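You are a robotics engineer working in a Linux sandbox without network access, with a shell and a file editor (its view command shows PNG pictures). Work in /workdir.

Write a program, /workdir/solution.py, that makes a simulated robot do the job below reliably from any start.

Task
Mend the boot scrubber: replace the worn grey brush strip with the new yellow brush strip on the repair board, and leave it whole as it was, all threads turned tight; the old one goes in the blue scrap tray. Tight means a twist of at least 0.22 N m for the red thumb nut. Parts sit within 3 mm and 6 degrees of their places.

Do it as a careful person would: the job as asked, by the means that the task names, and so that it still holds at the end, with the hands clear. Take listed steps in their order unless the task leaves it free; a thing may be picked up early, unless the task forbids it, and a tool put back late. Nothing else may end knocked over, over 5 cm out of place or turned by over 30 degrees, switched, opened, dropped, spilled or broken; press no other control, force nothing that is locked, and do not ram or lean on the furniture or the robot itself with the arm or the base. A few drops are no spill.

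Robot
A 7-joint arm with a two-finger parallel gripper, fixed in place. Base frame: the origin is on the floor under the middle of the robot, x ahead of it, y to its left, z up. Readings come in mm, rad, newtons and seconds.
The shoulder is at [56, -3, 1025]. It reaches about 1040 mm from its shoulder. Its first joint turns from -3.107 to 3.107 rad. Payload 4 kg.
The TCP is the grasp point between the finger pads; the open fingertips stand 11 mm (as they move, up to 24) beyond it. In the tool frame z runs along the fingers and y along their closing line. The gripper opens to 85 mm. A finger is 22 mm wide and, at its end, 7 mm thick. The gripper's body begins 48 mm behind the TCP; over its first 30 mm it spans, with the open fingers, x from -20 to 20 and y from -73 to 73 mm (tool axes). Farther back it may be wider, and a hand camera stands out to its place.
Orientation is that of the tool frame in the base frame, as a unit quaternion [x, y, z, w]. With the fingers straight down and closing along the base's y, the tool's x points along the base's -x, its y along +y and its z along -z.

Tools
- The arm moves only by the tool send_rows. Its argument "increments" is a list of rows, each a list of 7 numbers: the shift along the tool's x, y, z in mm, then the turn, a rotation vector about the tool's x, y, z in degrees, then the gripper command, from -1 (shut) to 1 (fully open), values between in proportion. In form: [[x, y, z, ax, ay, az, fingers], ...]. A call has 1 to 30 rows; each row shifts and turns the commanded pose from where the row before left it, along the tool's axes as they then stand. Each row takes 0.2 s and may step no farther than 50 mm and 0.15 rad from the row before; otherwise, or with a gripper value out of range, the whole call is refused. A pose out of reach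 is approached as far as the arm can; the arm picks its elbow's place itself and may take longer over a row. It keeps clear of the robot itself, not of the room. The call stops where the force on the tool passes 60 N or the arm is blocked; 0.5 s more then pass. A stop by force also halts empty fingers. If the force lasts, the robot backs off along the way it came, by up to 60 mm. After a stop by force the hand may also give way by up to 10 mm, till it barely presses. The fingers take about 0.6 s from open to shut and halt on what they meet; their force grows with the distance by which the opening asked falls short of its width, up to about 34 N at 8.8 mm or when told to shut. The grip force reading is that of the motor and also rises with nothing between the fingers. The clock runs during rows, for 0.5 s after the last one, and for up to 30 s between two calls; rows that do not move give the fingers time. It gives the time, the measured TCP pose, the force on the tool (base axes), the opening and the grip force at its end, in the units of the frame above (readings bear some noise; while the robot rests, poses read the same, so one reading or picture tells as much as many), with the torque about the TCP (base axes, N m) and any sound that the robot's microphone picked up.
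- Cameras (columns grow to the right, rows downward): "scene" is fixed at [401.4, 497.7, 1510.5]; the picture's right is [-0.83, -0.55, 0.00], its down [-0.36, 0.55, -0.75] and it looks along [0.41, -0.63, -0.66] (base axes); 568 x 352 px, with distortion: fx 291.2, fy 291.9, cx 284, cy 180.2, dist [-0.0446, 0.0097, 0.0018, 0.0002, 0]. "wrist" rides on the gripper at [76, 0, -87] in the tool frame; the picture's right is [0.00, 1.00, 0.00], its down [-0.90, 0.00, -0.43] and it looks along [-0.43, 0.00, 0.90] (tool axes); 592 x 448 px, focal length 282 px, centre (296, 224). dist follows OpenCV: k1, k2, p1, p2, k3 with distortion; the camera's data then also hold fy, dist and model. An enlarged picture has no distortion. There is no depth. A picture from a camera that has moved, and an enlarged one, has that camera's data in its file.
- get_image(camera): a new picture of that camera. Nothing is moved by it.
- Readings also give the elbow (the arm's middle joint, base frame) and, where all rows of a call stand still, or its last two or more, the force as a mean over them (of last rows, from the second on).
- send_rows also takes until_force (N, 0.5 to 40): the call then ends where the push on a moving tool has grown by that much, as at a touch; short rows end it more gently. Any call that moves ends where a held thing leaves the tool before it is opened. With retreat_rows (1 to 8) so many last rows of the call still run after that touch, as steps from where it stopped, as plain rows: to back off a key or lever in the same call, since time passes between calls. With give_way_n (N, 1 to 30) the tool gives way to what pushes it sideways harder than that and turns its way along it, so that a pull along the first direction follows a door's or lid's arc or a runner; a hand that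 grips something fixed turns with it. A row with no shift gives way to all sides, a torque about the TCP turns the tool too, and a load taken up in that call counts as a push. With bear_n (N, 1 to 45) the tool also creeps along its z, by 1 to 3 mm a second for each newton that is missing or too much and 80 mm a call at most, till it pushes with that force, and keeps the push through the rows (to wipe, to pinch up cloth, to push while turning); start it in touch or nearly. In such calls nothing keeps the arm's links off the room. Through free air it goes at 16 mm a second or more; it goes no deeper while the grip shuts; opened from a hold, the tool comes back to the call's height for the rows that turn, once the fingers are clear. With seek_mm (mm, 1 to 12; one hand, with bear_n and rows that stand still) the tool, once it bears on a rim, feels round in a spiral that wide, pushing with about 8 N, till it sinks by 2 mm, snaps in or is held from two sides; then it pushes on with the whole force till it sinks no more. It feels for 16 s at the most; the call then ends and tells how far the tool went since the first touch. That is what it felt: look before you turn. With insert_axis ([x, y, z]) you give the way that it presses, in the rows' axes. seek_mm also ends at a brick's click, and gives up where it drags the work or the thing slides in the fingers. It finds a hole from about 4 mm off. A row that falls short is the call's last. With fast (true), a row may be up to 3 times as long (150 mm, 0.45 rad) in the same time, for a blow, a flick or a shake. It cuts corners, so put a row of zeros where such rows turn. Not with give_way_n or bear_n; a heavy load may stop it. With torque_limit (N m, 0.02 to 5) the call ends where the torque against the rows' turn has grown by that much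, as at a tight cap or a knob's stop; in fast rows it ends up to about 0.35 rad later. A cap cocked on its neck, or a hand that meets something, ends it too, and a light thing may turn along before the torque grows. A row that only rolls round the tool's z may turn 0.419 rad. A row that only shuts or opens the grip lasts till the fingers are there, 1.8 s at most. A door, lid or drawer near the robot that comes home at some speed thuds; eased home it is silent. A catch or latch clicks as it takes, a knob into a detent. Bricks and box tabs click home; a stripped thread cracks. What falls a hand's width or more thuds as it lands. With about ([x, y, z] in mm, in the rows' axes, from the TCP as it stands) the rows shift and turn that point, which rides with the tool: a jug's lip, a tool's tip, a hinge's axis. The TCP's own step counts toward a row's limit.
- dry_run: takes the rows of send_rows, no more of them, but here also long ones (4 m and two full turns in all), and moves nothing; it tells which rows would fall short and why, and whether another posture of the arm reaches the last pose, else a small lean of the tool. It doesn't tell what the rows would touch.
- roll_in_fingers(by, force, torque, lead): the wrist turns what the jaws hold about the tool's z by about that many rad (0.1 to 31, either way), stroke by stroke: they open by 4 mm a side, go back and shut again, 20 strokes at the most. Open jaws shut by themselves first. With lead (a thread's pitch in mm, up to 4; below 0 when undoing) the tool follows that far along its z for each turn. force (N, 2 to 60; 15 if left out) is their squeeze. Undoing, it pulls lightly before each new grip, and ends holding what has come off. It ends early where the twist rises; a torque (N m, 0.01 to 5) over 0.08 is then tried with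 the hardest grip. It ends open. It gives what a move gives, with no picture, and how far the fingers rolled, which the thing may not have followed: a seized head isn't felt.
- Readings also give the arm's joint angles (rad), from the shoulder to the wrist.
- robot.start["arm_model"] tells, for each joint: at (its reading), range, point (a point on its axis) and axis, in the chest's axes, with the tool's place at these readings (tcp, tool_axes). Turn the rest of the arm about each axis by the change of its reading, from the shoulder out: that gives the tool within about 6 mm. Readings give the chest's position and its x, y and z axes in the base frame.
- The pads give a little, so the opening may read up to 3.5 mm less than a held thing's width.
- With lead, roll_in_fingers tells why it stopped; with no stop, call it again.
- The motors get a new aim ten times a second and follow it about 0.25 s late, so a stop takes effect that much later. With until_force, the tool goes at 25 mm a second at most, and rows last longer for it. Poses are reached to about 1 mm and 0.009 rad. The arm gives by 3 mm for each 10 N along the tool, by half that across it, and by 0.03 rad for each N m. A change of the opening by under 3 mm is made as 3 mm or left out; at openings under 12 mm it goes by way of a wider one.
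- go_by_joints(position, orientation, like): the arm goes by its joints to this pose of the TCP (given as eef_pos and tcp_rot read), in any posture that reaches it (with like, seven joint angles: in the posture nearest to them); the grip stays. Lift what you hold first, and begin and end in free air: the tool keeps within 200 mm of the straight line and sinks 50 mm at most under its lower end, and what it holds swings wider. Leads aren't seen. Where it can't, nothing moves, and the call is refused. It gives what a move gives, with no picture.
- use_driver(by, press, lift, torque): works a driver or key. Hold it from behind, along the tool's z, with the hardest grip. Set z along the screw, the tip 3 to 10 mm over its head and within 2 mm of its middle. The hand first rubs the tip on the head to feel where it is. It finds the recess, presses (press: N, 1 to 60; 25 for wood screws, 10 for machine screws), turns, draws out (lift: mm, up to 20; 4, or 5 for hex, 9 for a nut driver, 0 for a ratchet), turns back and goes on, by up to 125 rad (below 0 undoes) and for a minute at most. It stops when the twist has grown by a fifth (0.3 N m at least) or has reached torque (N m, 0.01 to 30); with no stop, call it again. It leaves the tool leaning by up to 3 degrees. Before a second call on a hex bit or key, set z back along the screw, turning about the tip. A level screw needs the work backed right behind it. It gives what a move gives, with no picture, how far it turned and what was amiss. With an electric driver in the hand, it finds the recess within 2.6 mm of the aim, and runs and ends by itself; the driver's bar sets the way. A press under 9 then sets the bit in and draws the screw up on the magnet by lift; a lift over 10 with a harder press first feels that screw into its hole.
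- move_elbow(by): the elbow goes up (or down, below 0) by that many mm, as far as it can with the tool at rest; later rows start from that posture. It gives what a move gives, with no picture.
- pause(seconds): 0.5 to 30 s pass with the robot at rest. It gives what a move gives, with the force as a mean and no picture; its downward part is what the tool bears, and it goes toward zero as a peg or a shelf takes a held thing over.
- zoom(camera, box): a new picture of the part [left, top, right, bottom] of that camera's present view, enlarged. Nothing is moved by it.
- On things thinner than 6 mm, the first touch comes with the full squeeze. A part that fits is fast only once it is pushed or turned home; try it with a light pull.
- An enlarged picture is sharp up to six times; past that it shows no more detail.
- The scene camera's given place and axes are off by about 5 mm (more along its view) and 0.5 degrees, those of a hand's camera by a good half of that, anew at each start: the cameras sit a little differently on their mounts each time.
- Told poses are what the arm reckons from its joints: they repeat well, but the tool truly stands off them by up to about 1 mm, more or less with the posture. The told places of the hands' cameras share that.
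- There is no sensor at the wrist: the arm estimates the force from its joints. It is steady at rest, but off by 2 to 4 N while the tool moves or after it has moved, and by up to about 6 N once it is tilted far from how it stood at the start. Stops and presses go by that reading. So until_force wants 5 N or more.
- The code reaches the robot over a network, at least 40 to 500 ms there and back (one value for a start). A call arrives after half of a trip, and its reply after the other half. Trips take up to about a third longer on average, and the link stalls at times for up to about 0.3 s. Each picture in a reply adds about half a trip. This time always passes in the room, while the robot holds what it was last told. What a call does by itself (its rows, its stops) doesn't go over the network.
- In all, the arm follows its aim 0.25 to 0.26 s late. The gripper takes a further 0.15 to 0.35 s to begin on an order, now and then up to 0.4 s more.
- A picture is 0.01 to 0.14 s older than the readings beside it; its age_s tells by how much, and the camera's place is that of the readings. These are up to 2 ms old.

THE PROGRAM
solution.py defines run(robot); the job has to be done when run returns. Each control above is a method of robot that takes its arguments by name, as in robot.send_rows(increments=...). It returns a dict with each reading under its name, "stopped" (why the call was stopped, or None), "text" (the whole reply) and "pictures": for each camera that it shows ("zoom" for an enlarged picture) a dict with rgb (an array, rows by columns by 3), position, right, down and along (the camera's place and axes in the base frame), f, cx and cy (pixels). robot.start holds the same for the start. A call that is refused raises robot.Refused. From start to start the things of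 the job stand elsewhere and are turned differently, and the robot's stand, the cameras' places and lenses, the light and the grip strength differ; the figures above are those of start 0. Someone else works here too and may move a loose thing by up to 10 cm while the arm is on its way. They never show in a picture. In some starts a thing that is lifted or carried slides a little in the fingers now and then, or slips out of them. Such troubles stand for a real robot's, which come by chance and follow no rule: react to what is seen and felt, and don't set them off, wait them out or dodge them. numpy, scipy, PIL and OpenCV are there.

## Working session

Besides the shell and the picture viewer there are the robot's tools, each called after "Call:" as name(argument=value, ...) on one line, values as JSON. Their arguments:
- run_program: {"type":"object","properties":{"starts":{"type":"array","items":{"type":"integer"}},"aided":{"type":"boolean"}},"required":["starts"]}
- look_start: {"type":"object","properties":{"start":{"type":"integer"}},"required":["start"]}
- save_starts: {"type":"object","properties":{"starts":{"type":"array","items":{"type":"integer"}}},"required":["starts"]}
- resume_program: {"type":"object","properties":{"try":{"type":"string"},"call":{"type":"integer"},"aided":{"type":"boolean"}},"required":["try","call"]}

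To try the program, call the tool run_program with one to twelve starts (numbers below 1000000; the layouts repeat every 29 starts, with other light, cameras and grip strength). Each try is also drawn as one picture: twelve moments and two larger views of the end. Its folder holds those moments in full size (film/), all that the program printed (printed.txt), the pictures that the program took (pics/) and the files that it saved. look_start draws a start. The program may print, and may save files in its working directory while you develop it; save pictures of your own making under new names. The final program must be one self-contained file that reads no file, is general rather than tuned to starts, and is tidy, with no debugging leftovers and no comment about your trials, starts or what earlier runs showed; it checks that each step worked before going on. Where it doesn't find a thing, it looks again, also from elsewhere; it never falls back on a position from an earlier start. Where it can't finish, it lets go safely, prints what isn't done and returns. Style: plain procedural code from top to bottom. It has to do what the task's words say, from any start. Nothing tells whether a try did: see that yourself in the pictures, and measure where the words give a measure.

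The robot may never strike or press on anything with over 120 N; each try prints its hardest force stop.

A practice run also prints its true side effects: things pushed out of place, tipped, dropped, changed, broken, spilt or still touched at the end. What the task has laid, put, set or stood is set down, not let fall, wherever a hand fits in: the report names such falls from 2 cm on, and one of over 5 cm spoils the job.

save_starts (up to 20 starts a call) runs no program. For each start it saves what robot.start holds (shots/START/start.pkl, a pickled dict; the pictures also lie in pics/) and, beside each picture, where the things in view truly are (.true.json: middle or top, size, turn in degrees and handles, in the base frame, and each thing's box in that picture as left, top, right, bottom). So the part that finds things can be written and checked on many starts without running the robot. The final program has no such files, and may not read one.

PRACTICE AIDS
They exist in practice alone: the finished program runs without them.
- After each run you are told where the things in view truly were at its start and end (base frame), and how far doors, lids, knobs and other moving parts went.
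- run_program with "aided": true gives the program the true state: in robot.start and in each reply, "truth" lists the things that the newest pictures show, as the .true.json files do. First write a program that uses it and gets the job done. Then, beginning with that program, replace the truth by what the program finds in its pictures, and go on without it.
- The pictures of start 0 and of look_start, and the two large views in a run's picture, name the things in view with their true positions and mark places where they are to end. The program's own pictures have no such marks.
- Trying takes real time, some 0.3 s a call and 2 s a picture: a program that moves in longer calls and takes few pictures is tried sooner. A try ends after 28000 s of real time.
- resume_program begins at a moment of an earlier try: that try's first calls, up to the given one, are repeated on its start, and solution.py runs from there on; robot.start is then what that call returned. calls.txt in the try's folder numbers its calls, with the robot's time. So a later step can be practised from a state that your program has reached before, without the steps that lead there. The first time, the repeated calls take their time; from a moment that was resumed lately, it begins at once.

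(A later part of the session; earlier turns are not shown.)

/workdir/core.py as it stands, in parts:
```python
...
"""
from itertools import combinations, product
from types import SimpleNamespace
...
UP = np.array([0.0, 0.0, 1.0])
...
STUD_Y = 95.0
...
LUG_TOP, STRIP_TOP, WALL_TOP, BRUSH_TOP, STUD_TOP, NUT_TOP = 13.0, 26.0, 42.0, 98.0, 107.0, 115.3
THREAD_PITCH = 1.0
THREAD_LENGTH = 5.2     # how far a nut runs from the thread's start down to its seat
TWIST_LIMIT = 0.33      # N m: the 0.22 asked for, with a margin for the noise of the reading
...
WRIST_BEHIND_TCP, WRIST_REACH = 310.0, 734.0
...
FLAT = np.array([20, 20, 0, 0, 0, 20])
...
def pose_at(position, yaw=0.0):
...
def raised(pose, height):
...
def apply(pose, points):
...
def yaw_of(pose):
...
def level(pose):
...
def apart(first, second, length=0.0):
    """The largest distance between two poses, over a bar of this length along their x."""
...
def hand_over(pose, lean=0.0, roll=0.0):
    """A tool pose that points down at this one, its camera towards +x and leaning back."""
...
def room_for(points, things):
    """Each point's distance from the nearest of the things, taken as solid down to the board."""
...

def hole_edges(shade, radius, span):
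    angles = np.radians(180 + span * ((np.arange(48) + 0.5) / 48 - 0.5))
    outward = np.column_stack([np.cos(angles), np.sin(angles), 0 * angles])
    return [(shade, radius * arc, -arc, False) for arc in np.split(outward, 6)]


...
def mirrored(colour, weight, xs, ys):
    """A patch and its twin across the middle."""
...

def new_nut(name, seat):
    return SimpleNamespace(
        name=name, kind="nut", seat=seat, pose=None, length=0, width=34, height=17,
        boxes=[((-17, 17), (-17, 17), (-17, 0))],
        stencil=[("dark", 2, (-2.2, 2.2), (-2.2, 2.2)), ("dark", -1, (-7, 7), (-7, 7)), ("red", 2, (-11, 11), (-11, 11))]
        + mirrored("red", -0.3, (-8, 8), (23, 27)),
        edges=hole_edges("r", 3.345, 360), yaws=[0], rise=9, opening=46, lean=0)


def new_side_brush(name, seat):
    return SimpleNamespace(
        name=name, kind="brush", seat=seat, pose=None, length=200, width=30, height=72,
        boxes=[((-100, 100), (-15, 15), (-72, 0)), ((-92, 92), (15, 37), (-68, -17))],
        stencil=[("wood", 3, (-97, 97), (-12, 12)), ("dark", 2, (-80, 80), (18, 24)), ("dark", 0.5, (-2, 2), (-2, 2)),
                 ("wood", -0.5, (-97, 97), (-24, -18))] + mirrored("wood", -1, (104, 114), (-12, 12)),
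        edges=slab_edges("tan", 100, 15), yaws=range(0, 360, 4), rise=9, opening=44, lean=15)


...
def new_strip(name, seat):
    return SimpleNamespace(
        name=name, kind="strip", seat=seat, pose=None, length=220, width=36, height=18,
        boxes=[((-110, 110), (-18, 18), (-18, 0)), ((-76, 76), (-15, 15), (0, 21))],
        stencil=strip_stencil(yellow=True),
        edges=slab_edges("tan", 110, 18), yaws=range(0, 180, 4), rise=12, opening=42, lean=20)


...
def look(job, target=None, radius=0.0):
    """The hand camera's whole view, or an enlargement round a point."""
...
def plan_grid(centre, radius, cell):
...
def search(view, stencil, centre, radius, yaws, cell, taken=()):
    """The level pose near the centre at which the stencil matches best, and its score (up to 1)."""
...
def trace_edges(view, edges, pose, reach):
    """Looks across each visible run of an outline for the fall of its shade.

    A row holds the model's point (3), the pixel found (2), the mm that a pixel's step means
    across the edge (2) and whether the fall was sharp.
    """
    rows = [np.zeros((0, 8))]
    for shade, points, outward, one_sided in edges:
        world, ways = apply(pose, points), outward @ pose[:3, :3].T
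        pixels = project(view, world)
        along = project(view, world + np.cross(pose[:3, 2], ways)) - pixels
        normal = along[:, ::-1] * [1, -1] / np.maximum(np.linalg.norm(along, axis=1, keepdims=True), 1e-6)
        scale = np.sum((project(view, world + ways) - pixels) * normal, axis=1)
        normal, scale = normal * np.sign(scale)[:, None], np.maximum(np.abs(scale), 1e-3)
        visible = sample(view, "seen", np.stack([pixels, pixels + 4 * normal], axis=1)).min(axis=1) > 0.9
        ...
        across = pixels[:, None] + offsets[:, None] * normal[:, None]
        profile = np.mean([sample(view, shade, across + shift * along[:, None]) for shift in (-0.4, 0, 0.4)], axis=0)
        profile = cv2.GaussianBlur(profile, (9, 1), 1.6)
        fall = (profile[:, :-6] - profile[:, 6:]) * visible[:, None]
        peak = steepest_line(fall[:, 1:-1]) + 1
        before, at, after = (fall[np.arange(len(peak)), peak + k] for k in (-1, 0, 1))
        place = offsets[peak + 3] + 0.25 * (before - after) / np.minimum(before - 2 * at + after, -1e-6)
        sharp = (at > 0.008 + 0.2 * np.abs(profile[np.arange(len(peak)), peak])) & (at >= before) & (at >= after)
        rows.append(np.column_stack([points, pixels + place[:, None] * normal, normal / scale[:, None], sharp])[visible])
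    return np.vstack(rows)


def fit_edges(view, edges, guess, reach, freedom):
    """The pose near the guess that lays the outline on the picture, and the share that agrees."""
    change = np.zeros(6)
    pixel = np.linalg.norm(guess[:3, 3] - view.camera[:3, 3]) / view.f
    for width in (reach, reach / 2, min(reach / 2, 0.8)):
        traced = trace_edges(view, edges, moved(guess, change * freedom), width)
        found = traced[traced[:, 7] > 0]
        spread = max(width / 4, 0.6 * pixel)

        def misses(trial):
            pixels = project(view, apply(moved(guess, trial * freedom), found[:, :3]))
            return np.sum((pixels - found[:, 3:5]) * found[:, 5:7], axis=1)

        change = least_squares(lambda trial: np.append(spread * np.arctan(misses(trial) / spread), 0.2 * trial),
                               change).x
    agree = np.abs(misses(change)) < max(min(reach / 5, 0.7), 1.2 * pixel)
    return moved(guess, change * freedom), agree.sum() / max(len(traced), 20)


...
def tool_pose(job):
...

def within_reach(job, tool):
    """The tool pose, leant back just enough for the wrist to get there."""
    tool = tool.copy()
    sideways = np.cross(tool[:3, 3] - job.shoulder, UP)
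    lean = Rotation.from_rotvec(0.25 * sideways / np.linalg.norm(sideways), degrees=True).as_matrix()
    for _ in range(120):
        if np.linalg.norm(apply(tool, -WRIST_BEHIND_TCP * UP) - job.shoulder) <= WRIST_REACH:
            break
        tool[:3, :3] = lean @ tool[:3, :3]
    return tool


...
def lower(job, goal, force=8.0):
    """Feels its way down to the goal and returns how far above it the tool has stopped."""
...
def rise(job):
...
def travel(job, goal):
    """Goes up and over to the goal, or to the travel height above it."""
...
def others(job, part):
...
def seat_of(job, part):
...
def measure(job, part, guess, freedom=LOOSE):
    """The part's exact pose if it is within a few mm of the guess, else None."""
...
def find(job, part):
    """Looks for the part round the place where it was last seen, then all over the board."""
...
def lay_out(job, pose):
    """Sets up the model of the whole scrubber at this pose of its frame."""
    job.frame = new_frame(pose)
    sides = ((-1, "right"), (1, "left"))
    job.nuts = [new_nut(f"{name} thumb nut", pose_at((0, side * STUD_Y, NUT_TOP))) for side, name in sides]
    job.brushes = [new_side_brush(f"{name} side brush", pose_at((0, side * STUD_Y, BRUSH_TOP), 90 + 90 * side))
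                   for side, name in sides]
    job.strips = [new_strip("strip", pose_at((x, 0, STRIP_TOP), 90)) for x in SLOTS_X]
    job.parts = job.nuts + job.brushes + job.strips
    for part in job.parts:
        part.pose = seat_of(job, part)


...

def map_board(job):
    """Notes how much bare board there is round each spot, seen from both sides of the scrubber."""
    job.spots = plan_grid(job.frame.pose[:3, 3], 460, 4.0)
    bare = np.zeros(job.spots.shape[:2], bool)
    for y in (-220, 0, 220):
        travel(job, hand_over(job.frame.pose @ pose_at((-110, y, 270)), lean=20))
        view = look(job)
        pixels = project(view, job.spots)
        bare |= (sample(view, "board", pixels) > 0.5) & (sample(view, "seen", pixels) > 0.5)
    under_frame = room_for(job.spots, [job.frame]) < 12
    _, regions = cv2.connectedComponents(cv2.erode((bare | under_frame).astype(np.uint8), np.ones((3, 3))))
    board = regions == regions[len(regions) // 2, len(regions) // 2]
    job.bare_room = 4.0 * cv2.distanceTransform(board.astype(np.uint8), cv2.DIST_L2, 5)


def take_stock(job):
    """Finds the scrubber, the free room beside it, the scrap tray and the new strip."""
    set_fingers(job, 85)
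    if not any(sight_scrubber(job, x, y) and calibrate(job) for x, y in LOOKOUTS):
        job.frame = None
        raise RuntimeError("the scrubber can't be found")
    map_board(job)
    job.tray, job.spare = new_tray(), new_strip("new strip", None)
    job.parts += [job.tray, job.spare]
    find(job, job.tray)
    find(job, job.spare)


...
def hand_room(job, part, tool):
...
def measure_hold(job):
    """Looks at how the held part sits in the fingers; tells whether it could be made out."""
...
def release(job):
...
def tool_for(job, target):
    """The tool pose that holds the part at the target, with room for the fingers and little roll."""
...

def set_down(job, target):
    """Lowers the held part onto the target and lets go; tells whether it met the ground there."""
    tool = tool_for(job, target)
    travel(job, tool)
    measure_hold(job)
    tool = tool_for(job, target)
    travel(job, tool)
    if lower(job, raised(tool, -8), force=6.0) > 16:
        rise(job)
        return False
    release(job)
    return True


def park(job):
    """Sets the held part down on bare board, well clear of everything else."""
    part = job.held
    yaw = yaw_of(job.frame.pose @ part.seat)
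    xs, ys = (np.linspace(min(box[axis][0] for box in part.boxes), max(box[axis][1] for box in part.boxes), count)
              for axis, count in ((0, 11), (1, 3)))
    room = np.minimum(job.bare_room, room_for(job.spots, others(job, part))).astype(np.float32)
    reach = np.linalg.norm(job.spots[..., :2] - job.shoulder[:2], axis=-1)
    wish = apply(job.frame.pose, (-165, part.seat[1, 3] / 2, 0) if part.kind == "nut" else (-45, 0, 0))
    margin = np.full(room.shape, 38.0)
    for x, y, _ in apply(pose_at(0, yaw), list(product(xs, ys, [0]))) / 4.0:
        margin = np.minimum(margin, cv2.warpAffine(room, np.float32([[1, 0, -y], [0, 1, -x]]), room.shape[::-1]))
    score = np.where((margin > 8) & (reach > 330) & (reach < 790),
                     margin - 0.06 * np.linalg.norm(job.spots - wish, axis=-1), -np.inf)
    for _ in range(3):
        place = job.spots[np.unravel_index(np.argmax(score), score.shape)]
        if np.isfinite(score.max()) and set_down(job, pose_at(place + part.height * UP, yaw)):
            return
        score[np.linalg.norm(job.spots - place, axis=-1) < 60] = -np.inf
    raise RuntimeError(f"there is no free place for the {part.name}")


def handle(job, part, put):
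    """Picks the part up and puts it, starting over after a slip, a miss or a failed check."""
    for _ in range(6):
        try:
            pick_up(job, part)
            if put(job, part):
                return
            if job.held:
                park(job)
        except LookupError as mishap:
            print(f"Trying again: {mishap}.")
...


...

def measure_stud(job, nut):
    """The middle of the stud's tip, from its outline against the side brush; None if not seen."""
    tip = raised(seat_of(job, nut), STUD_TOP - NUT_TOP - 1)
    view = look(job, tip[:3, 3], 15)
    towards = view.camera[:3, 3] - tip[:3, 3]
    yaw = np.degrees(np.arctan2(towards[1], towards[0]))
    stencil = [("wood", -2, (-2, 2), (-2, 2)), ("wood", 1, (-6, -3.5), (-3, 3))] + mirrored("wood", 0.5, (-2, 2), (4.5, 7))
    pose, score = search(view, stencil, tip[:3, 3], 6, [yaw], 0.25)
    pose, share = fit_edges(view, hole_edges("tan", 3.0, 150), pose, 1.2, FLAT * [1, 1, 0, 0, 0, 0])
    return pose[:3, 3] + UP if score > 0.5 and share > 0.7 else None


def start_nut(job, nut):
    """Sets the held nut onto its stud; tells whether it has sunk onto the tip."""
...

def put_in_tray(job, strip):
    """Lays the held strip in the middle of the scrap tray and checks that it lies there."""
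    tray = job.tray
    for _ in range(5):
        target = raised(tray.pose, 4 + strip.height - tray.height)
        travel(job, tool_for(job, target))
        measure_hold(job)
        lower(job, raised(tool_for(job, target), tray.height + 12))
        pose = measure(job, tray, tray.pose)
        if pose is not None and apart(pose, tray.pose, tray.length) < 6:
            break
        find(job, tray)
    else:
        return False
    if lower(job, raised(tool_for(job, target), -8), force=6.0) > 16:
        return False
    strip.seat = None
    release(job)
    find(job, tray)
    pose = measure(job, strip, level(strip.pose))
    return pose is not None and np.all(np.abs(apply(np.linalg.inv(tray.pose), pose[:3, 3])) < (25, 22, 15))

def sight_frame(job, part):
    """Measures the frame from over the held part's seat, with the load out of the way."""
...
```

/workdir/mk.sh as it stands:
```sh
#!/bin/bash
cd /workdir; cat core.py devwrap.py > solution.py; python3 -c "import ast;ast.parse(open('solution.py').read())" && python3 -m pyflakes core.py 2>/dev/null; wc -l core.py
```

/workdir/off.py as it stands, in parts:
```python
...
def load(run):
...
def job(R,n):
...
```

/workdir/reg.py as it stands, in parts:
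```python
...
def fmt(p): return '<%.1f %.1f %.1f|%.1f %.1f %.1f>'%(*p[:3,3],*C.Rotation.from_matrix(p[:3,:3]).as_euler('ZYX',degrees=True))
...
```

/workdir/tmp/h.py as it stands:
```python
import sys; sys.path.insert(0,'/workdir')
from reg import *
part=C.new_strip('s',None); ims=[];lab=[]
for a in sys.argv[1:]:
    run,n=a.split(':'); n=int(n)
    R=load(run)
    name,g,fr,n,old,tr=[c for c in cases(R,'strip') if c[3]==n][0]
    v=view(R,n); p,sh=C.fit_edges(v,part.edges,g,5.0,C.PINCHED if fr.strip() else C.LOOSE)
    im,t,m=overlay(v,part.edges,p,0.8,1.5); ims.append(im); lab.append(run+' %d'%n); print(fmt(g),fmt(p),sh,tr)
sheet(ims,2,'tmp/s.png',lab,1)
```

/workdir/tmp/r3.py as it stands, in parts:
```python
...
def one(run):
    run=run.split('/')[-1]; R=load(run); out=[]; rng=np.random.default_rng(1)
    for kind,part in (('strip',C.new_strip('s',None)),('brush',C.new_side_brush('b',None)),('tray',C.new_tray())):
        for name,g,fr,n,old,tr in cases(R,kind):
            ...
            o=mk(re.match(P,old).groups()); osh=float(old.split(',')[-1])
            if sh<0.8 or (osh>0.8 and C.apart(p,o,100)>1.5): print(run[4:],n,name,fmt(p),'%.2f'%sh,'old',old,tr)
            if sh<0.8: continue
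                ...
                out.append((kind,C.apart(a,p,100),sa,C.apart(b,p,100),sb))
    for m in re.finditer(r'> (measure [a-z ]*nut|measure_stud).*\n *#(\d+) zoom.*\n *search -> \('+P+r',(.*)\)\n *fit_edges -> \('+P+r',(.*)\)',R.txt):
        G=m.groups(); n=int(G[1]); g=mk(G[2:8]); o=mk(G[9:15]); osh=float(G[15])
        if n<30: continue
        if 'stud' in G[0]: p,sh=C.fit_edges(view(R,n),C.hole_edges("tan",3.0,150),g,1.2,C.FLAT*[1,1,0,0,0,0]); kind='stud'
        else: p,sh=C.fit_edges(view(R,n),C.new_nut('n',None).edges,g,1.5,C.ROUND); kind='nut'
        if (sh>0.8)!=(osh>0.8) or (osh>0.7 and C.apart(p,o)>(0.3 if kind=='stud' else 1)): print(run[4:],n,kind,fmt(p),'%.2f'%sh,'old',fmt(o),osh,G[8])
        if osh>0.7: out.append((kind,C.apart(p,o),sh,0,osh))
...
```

View /workdir/tmp/s.png

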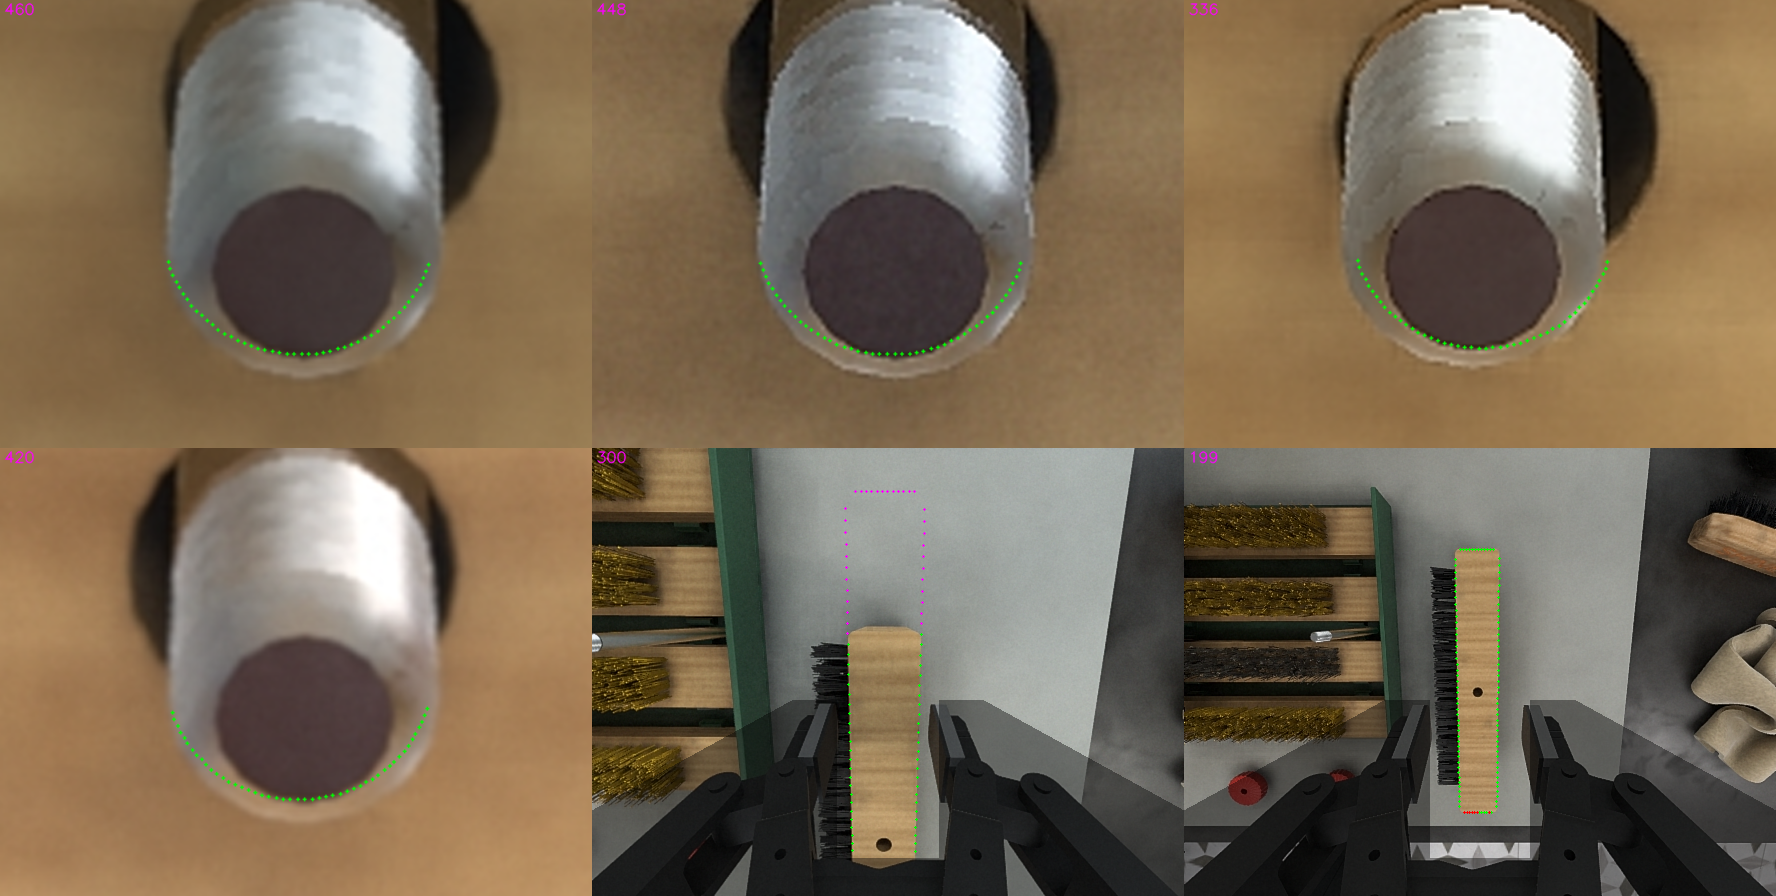

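```bash
cd /workdir; sed -i 's/02\[12\]_/022_/' tmp/h3.py; python3 tmp/h3.py
```

```text
(no output)
```

View /workdir/tmp/s.png

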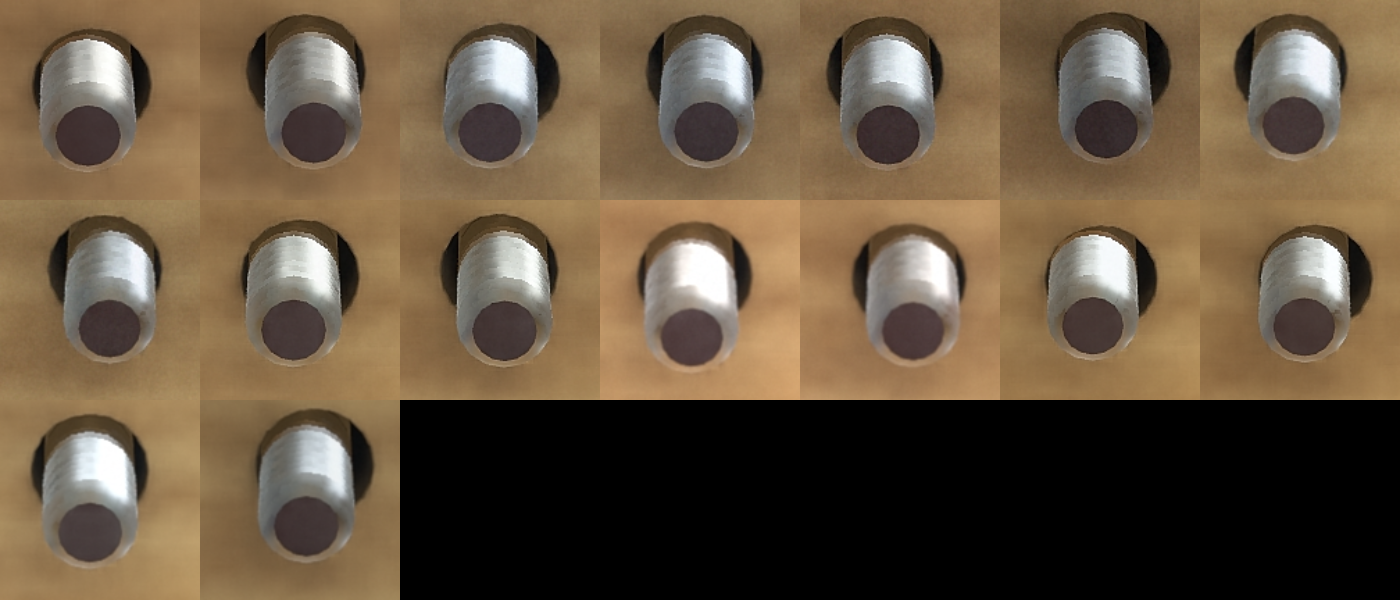

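```bash
cd /workdir; python3 - <<'E'
s=open('core.py').read()
def rep(a,b,cnt=1):
    global s
    assert s.count(a)>=1,a
    s=s.replace(a,b)
def between(a,b,new):
    global s
    i=s.index(a); j=s.index(b,i); s=s[:i]+new+s[j:]
rep('''def hole_edges(shade, radius, span):
    angles = np.radians(180 + span * ((np.arange(48) + 0.5) / 48 - 0.5))
    outward = np.column_stack([np.cos(angles), np.sin(angles), 0 * angles])
    return [(shade, radius * arc, -arc, False) for arc in np.split(outward, 6)]
''','''def circle(radius, count):
    angles = 2 * np.pi * np.arange(count) / count
    return radius * np.column_stack([np.cos(angles), np.sin(angles), 0 * angles])


def dark_spot_edges(radius):
    return [("r", radius * arc, -arc, False) for arc in np.split(circle(1.0, 48), 6)]
''')
rep('edges=hole_edges("r", 3.345, 360)','edges=dark_spot_edges(3.345)')
between('def measure_stud','def start_nut','''def measure_stud(job, nut):
    """The middle of the stud's tip, a dark spot over the side brush; None if it isn't seen."""
    tip = raised(seat_of(job, nut), STUD_TOP - NUT_TOP)
    view = look(job, tip[:3, 3], 15)
    stencil = [("wood", -2, (-1.5, 1.5), (-2, 2)), ("wood", 1, (-6, -3.5), (-3, 3))]
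    stencil += mirrored("wood", 0.5, (-2, 2), (4.5, 7))
    pose, score = search(view, stencil, tip[:3, 3], 6, [yaw_of(tool_pose(job))], 0.25)
    pose, share = fit_edges(view, dark_spot_edges(2.0), pose, 1.2, FLAT * [1, 1, 0, 0, 0, 0])
    return pose[:3, 3] if score > 0.5 and share > 0.7 else None


''')
# equal weight per run
rep('''    A row holds the model's point (3), the pixel found (2), the mm that a pixel's step means
    across the edge (2) and whether the fall was sharp.
    """
    rows = [np.zeros((0, 8))]''','''    A row holds the model's point (3), the pixel found (2), the mm that a pixel's step means
    across the edge (2), whether the fall was sharp, and the point's share of its run.
    """
    rows = [np.zeros((0, 9))]''')
rep('''        rows.append(np.column_stack([points, pixels + place[:, None] * normal, normal / scale[:, None], sharp])[visible])
''','''        rows.append(np.column_stack([points, pixels + place[:, None] * normal, normal / scale[:, None], sharp,
                                     np.full(len(points), 1 / len(points))])[visible])
''')
rep('agree.sum() / max(len(traced), 20)','found[agree, 8].sum() / max(traced[:, 8].sum(), 1.5)')
# rests
rep('''def new_nut(name, seat):
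    return SimpleNamespace(
        name=name, kind="nut", seat=seat,''','''def new_nut(name, seat, rest):
    return SimpleNamespace(
        name=name, kind="nut", seat=seat, rest=rest,''')
rep('''def new_side_brush(name, seat):
    return SimpleNamespace(
        name=name, kind="brush", seat=seat,''','''def new_side_brush(name, seat, rest):
    return SimpleNamespace(
        name=name, kind="brush", seat=seat, rest=rest,''')
rep('''name=name, kind="strip", seat=seat,''','''name=name, kind="strip", seat=seat, rest=pose_at((-45, -290, 0)),''')
between('''    sides = ((-1, "right"), (1, "left"))''','''    job.strips = [''','''    job.nuts = [new_nut("right thumb nut", pose_at((0, -STUD_Y, NUT_TOP)), pose_at((-30, -145, 0))),
                new_nut("left thumb nut", pose_at((0, STUD_Y, NUT_TOP)), pose_at((-142, STUD_Y, 0)))]
    job.brushes = [new_side_brush("right side brush", pose_at((0, -STUD_Y, BRUSH_TOP)), pose_at((-40, -210, 0))),
                   new_side_brush("left side brush", pose_at((0, STUD_Y, BRUSH_TOP), 180), pose_at((-165, -45, 0), -90))]
''')
between('def map_board','def take_stock','''def find_board(job):
    """Finds the outline of the board that the scrubber stands on."""
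    x, y = BOARD_HALF
    stencil = [patch for weight, inset in ((1, 24), (-1, -4)) for patch in
               mirrored("board", weight, (-x, x), (y - inset, y - inset + 20))
               + mirrored("board", weight, (x - inset, x - inset + 20), (-y, y))]
    for back, height in ((110, 270), (150, 330), (60, 330)):
        travel(job, hand_over(job.frame.pose @ pose_at((-back, 0, height)), lean=20))
        job.board, score = search(look(job), stencil, job.frame.pose[:3, 3], 200,
                                  yaw_of(job.frame.pose) + np.arange(-90, 90, 2), 4.0)
        if score > 0.3:
            return
    raise RuntimeError("the repair board can't be made out")


''')
rep('    map_board(job)\n','    find_board(job)\n')
rep('"""Finds the scrubber, the free room beside it, the scrap tray and the new strip."""','"""Finds the scrubber, its board, the scrap tray and the new strip."""')
rep('THREAD_PITCH = 1.0\n','BOARD_HALF = (190.0, 340.0)\nTHREAD_PITCH = 1.0\n')
between('def set_down','def handle','''def set_down(job, target):
    """Lowers the held part onto the target and lets go; tells whether it met the ground there."""
    if lower(job, raised(tool_for(job, target), 25)) < 3:
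        measure_hold(job)
        if 2 < lower(job, raised(tool_for(job, target), -12), force=6.0) < 22:
            release(job)
            return True
    rise(job)
    return False


def free_places(job, part, wish, margin):
    """Poses on the board, turned like the wish, with room round the part: the best come first."""
    spots = apply(job.board, plan_grid(0, BOARD_HALF[1], 5.0).reshape(-1, 3))
    xs, ys = (np.linspace(min(box[axis][0] for box in part.boxes), max(box[axis][1] for box in part.boxes), count)
              for axis, count in ((0, 11), (1, 3)))
    outlines = spots[:, None] + apply(pose_at(UP, yaw_of(wish)), list(product(xs, ys, [0])))
    to_edge = (BOARD_HALF - np.abs(apply(np.linalg.inv(job.board), outlines)[..., :2])).min(axis=(1, 2))
    spots, outlines, to_edge = (values[to_edge > 0] for values in (spots, outlines, to_edge))
    room = room_for(outlines, others(job, part)).min(axis=1)
    score = np.minimum(room, margin) + np.minimum(to_edge, 15) - 0.1 * np.linalg.norm(spots - wish[:3, 3], axis=1)
    free = room > 8
    while free.any():
        best = spots[np.argmax(np.where(free, score, -np.inf))]
        yield pose_at(best + part.height * UP, yaw_of(wish))
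        free &= np.linalg.norm(spots - best, axis=1) > 30


def park(job):
    """Sets the held part down on the board, near its resting place and clear of everything else."""
    part = job.held
    for turn in (0, 90):
        targets = free_places(job, part, job.frame.pose @ part.rest @ pose_at(0, turn), 13)
        tools = ((target, tool_for(job, target)) for target in targets)
        usable = (pair for pair in tools if can_reach(job, pair[1]) and hand_room(job, part, pair[1]) > 4)
        for target, tool in islice(usable, 3):
            travel(job, tool)
            if set_down(job, target):
                return
    raise RuntimeError(f"there is no free place for the {part.name}")


''')
rep('from itertools import combinations, product','from itertools import combinations, islice, product')
rep('''def within_reach(job, tool):''','''def can_reach(job, tool):
    return np.linalg.norm(apply(tool, -WRIST_BEHIND_TCP * UP) - job.shoulder) <= WRIST_REACH


def within_reach(job, tool):''')
rep('''        if np.linalg.norm(apply(tool, -WRIST_BEHIND_TCP * UP) - job.shoulder) <= WRIST_REACH:
            break''','''        if can_reach(job, tool):
            break''')
between('def put_in_tray','def sight_frame','''def put_in_tray(job, strip):
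    """Lays the held strip in the middle of the scrap tray and checks that it lies there."""
    tray = job.tray
    for _ in range(5):
        target = raised(tray.pose, TRAY_FLOOR + strip.height - tray.height)
        travel(job, tool_for(job, target))
        lower(job, raised(tool_for(job, target), tray.height + 12))
        pose = measure(job, tray, tray.pose)
        if pose is not None and apart(pose, tray.pose, tray.length) < 6 and set_down(job, target):
            break
        find(job, tray)
    else:
        return False
    strip.seat = None
    find(job, tray)
    pose = measure(job, strip, level(strip.pose))
    return pose is not None and np.all(np.abs(apply(np.linalg.inv(tray.pose), pose[:3, 3])) < (25, 22, 15))


''')
rep('BOARD_HALF = (190.0, 340.0)\n','BOARD_HALF, TRAY_FLOOR = (190.0, 340.0), 4.0\n')
open('core.py','w').write(s)
for f in ('reg.py','tmp/r2.py','tmp/r3.py','tmp/r4.py','tmp/h.py'):
    t=open(f).read().replace("new_side_brush('b',None)","new_side_brush('b',None,None)").replace("new_nut('n',None)","new_nut('n',None,None)"); open(f,'w').write(t)
t=open('tmp/r3.py').read().replace('C.hole_edges("tan",3.0,150),g,','C.dark_spot_edges(2.0),C.raised(g,1)@C.pose_at((-0.4,0,0)),').replace("if (sh>0.8)!=(osh>0.8) or (osh>0.7 and C.apart(p,o)>(0.3 if kind=='stud' else 1))","if sh<0.9 and osh>0.7 or (osh>0.7 and C.apart(p,o)>(1.4 if kind=='stud' else 1))").replace("C.apart(p,o,100)>1.5):","C.apart(p,o,100)>1.5 and 'worn' not in name):"); open('tmp/r3.py','w').write(t)
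t=open('devwrap.py').read().replace('map_board','find_board'); open('devwrap.py','w').write(t)
E
./mk.sh; OMP_NUM_THREADS=1 python3 tmp/r3.py 022 | cut -c1-200 | tail -20
cat > tmp/b.py <<'E'
import sys; sys.path.insert(0,'/workdir')
from reg import *
import glob,time
x,y=C.BOARD_HALF
stencil = [patch for weight, inset in ((1, 24), (-1, -4)) for patch in C.mirrored("board", weight, (-x, x), (y - inset, y - inset + 20)) + C.mirrored("board", weight, (x - inset, x - inset + 20), (-y, y))]
for run in sorted(glob.glob('/workdir/runs/022_*')):
    R=load(run.split('/')[-1]); n=int(re.findall(r'#(\d+) zoom',R.txt[R.txt.index('> map_board'):])[1]); t=time.time()
    p,sc=C.search(view(R,n),stencil,R.frame[:3,3],200,C.yaw_of(R.frame)+np.arange(-90,90,2),4.0)
    print(run[-7:],fmt(np.linalg.inv(R.frame)@p),'%.2f %.1f'%(sc,time.time()-t))
E
python3 tmp/b.py
```

```text
1135 core.py
start1 232 scrap tray <575.9 237.6 788.5|0.0 0.0 0.0> 0.60 old <574.6 237.6 788.5|0.0 0.0 0.0>,0.95 [575.0, 238.0, 774.0] -90.0 0 [759.0, 789.0]
start4 348 stud <700.7 -285.5 867.1|1.5 0.0 0.0> 0.46 old <700.9 -284.8 866.1|1.5 0.0 0.0> 0.71 1.00
start9 234 scrap tray <624.7 138.3 789.5|-0.1 0.0 0.0> 0.64 old <624.8 138.3 789.5|-0.1 0.0 0.0>,0.95 [625.0, 138.0, 774.0] -90.0 0 [759.0, 789.0]
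start12 346 stud <651.0 -136.7 868.0|1.4 0.0 0.0> 0.46 old <651.1 -135.9 867.0|1.4 0.0 0.0> 0.75 0.99
start17 259 scrap tray <726.9 187.7 789.4|0.0 0.0 0.0> 0.77 old <725.7 187.7 789.4|0.0 0.0 0.0>,0.95 [725.0, 188.0, 774.0] -90.0 0 [759.0, 789.0]
start17 189 nut <544.8 17.2 777.4|-0.0 0.4 -0.5> 1.00 old <545.1 17.2 778.4|0.0 -0.4 -0.2> 1.0 0.92
start22 300 right side brush <656.5 -383.6 831.8|0.0 -0.1 0.0> 0.42 old <656.5 -383.6 831.8|0.0 -0.1 0.0>,0.58 None
start23 279 worn strip <275.8 -286.9 772.5|108.5 0.5 0.1> 0.01 old <272.6 -277.3 799.4|89.6 6.1 -0.0>,0.26 None
start23 199 right side brush <556.5 -331.6 831.7|-0.1 0.1 -0.0> 0.48 old <557.1 -331.6 831.6|-0.1 0.1 -0.0>,1.00 [557.0, -321.0, 795.0] 90.0 0 [759.0, 831.0]
start23 261 scrap tray <575.2 138.7 788.9|-0.1 0.0 0.0> 0.64 old <575.2 138.7 788.9|-0.1 0.0 0.0>,0.95 [575.0, 138.0, 774.0] -90.0 0 [759.0, 789.0]
start3 245 worn strip <476.8 -236.1 876.8|90.2 -0.0 0.0> 0.25 old <477.2 -236.1 882.2|90.6 6.1 0.0>,0.33 None
start3 231 scrap tray <624.6 238.2 789.3|0.0 0.0 0.0> 0.65 old <623.4 238.3 789.3|0.0 0.0 0.0>,0.95 [625.0, 237.0, 774.0] -90.0 0 [759.0, 789.0]
strip 384 new bad 15 (accepted 15) med 0.01 old bad 24 (accepted 23) share [85.6 90.7 99.2] [62.5 71.5 92.6]
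brush 434 new bad 2 (accepted 0) med 0.00 old bad 2 (accepted 2) share [ 47.1  94.4 100. ] [ 76.   90.4 100. ]
tray 16 new bad 0 (accepted 0) med 0.00 old bad 0 (accepted 0) share [91.2 91.2 91.3] [96.2 96.2 96.2]
nut 588 new bad 0 (accepted 0) med 0.08 old bad 0 (accepted 0) share [100. 100. 100.] [100. 100. 100.]
stud 35 new bad 0 (accepted 0) med 1.22 old bad 0 (accepted 0) share [ 45.8  83.8 100. ] [71. 71. 75.]
_start0 <-28.0 0.0 0.0|0.0 0.0 0.0> 0.48 0.3
_start1 <-20.0 0.0 0.0|0.0 0.0 0.0> 0.46 0.3
start12 <-28.0 0.0 0.0|0.0 0.0 0.0> 0.49 0.3
start17 <-28.0 -4.0 0.0|0.0 0.0 0.0> 0.44 0.3
start22 <-24.0 0.0 0.0|0.0 0.0 0.0> 0.63 0.3
start23 <-28.0 -0.0 0.0|0.0 0.0 0.0> 0.48 0.3
start25 <-28.0 0.0 0.0|0.0 0.0 0.0> 0.46 0.3
start26 <-28.0 0.0 0.0|-0.0 0.0 0.0> 0.43 0.3
start28 <-24.0 0.0 0.0|-0.0 0.0 0.0> 0.54 0.3
_start3 <-28.0 0.0 0.0|-0.0 0.0 0.0> 0.45 0.3
_start4 <-28.0 0.0 0.0|0.0 0.0 0.0> 0.51 0.3
_start9 <-24.0 0.0 0.0|0.0 0.0 0.0> 0.51 0.3
```

```bash
cd /workdir; cat > tmp/h4.py <<'E'
import sys; sys.path.insert(0,'/workdir')
from reg import *
import glob
ims=[];lab=[]
stencil = [("wood", -2, (-1.5, 1.5), (-2, 2)), ("wood", 1, (-6, -3.5), (-3, 3))]+C.mirrored("wood", 0.5, (-2, 2), (4.5, 7))
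stencil2 = [("dark", 2, (-1.3, 1.3), (-1.3, 1.3)), ("dark", -1, (-3, 3), (-3, 3)), ("wood", 1, (-6, -3.5), (-3, 3))]
for run in sorted(glob.glob('/workdir/runs/022_*')):
    run=run.split('/')[-1]; R=load(run)
    for m in list(re.finditer(r'> measure_stud (\w+).*\n *#(\d+) zoom.*\n *search -> \('+P,R.txt))[:3]:
        n=int(m[2]); v=view(R,n); tip=C.apply(R.frame,(0,95 if m[1]=='left' else -95,C.STUD_TOP)); o=[]
        for st in (stencil,stencil2):
            g,sc=C.search(v,st,tip,6,[0],0.25); p,sh=C.fit_edges(v,C.dark_spot_edges(2.0),g,1.2,C.FLAT*[1,1,0,0,0,0])
            o+=[(g[:2,3]-tip[:2]).round(1),'%.2f'%sc,(p[:2,3]-tip[:2]).round(1),'%.2f |'%sh]
        print(run[4:],n,*o)
E
python3 tmp/h4.py
```

```text
start0 364 [ 1.2 -0.8] 0.99 [ 0.4 -1. ] 0.40 | [ 3.  -4.2] 0.24 [ 3.8 -4.1] 0.33 |
start0 443 [1.  0.2] 1.00 [-0.3 -0.2] 1.00 | [3.2 4.2] 0.21 [3.7 4.7] 0.21 |
start1 370 [ 1.  -0.8] 1.00 [ 0.1 -0.2] 1.00 | [ 3.2 -4.5] 0.32 [ 4.  -4.4] 0.23 |
start1 448 [0.8 0.2] 1.00 [-0.1 -0.3] 1.00 | [3.8 3.8] 0.14 [3.8 4.4] 0.17 |
start12 346 [ 1.  -1.2] 0.99 [-0.3 -0.6] 1.00 | [3.5 3.8] 0.15 [3.3 4.2] 0.17 |
start12 425 [0.8 0. ] 1.00 [-0.3 -0.5] 1.00 | [0. 0.] 0.34 [-0.3 -0.5] 1.00 |
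start22 337 [ 1. -1.] 1.00 [ 0.1 -0.4] 1.00 | [4.  3.5] 0.20 [4.4 4.2] 0.21 |
start22 415 [1.2 0.2] 1.00 [ 0.3 -0.5] 1.00 | [ 0.5 -0.5] 0.20 [ 0.3 -0.5] 1.00 |
start25 339 [ 0.8 -0.5] 1.00 [-0.3  0. ] 1.00 | [ 3. -4.] 0.24 [ 3.6 -4.1] 0.31 |
start25 417 [1.  0.8] 1.00 [-0. -0.] 1.00 | [3.8 4.2] 0.21 [3.9 4.9] 0.17 |
start26 341 [ 1.5 -1.2] 1.00 [ 0.1 -0.5] 1.00 | [ 4.  -4.5] 0.15 [ 3.9 -4.7] 0.29 |
start26 420 [1.8 0.2] 0.99 [ 0.4 -0.4] 1.00 | [3.8 3.8] 0.17 [3.2 4.5] 0.23 |
start28 336 [ 1.  -0.8] 1.00 [ 0.5 -0.6] 0.35 | [ 3.  -4.2] 0.31 [ 3.7 -4.3] 0.21 |
start28 416 [0.8 0. ] 0.99 [ 0.2 -0.3] 1.00 | [ 3.2 -4.5] 0.34 [ 4.  -4.6] 0.35 |
start4 348 [ 1.  -0.8] 1.00 [ 0.5 -1. ] 0.44 | [3.8 4.2] 0.09 [4.  4.8] 0.17 |
start4 453 [0.8 0.2] 1.00 [-0.3 -0.1] 1.00 | [ 3.5 -4.2] 0.26 [ 3.6 -4.3] 0.25 |
start4 460 [0.8 0.5] 1.00 [-0.2  0.2] 1.00 | [ 3.5 -4. ] 0.26 [ 3.5 -4.1] 0.25 |
```

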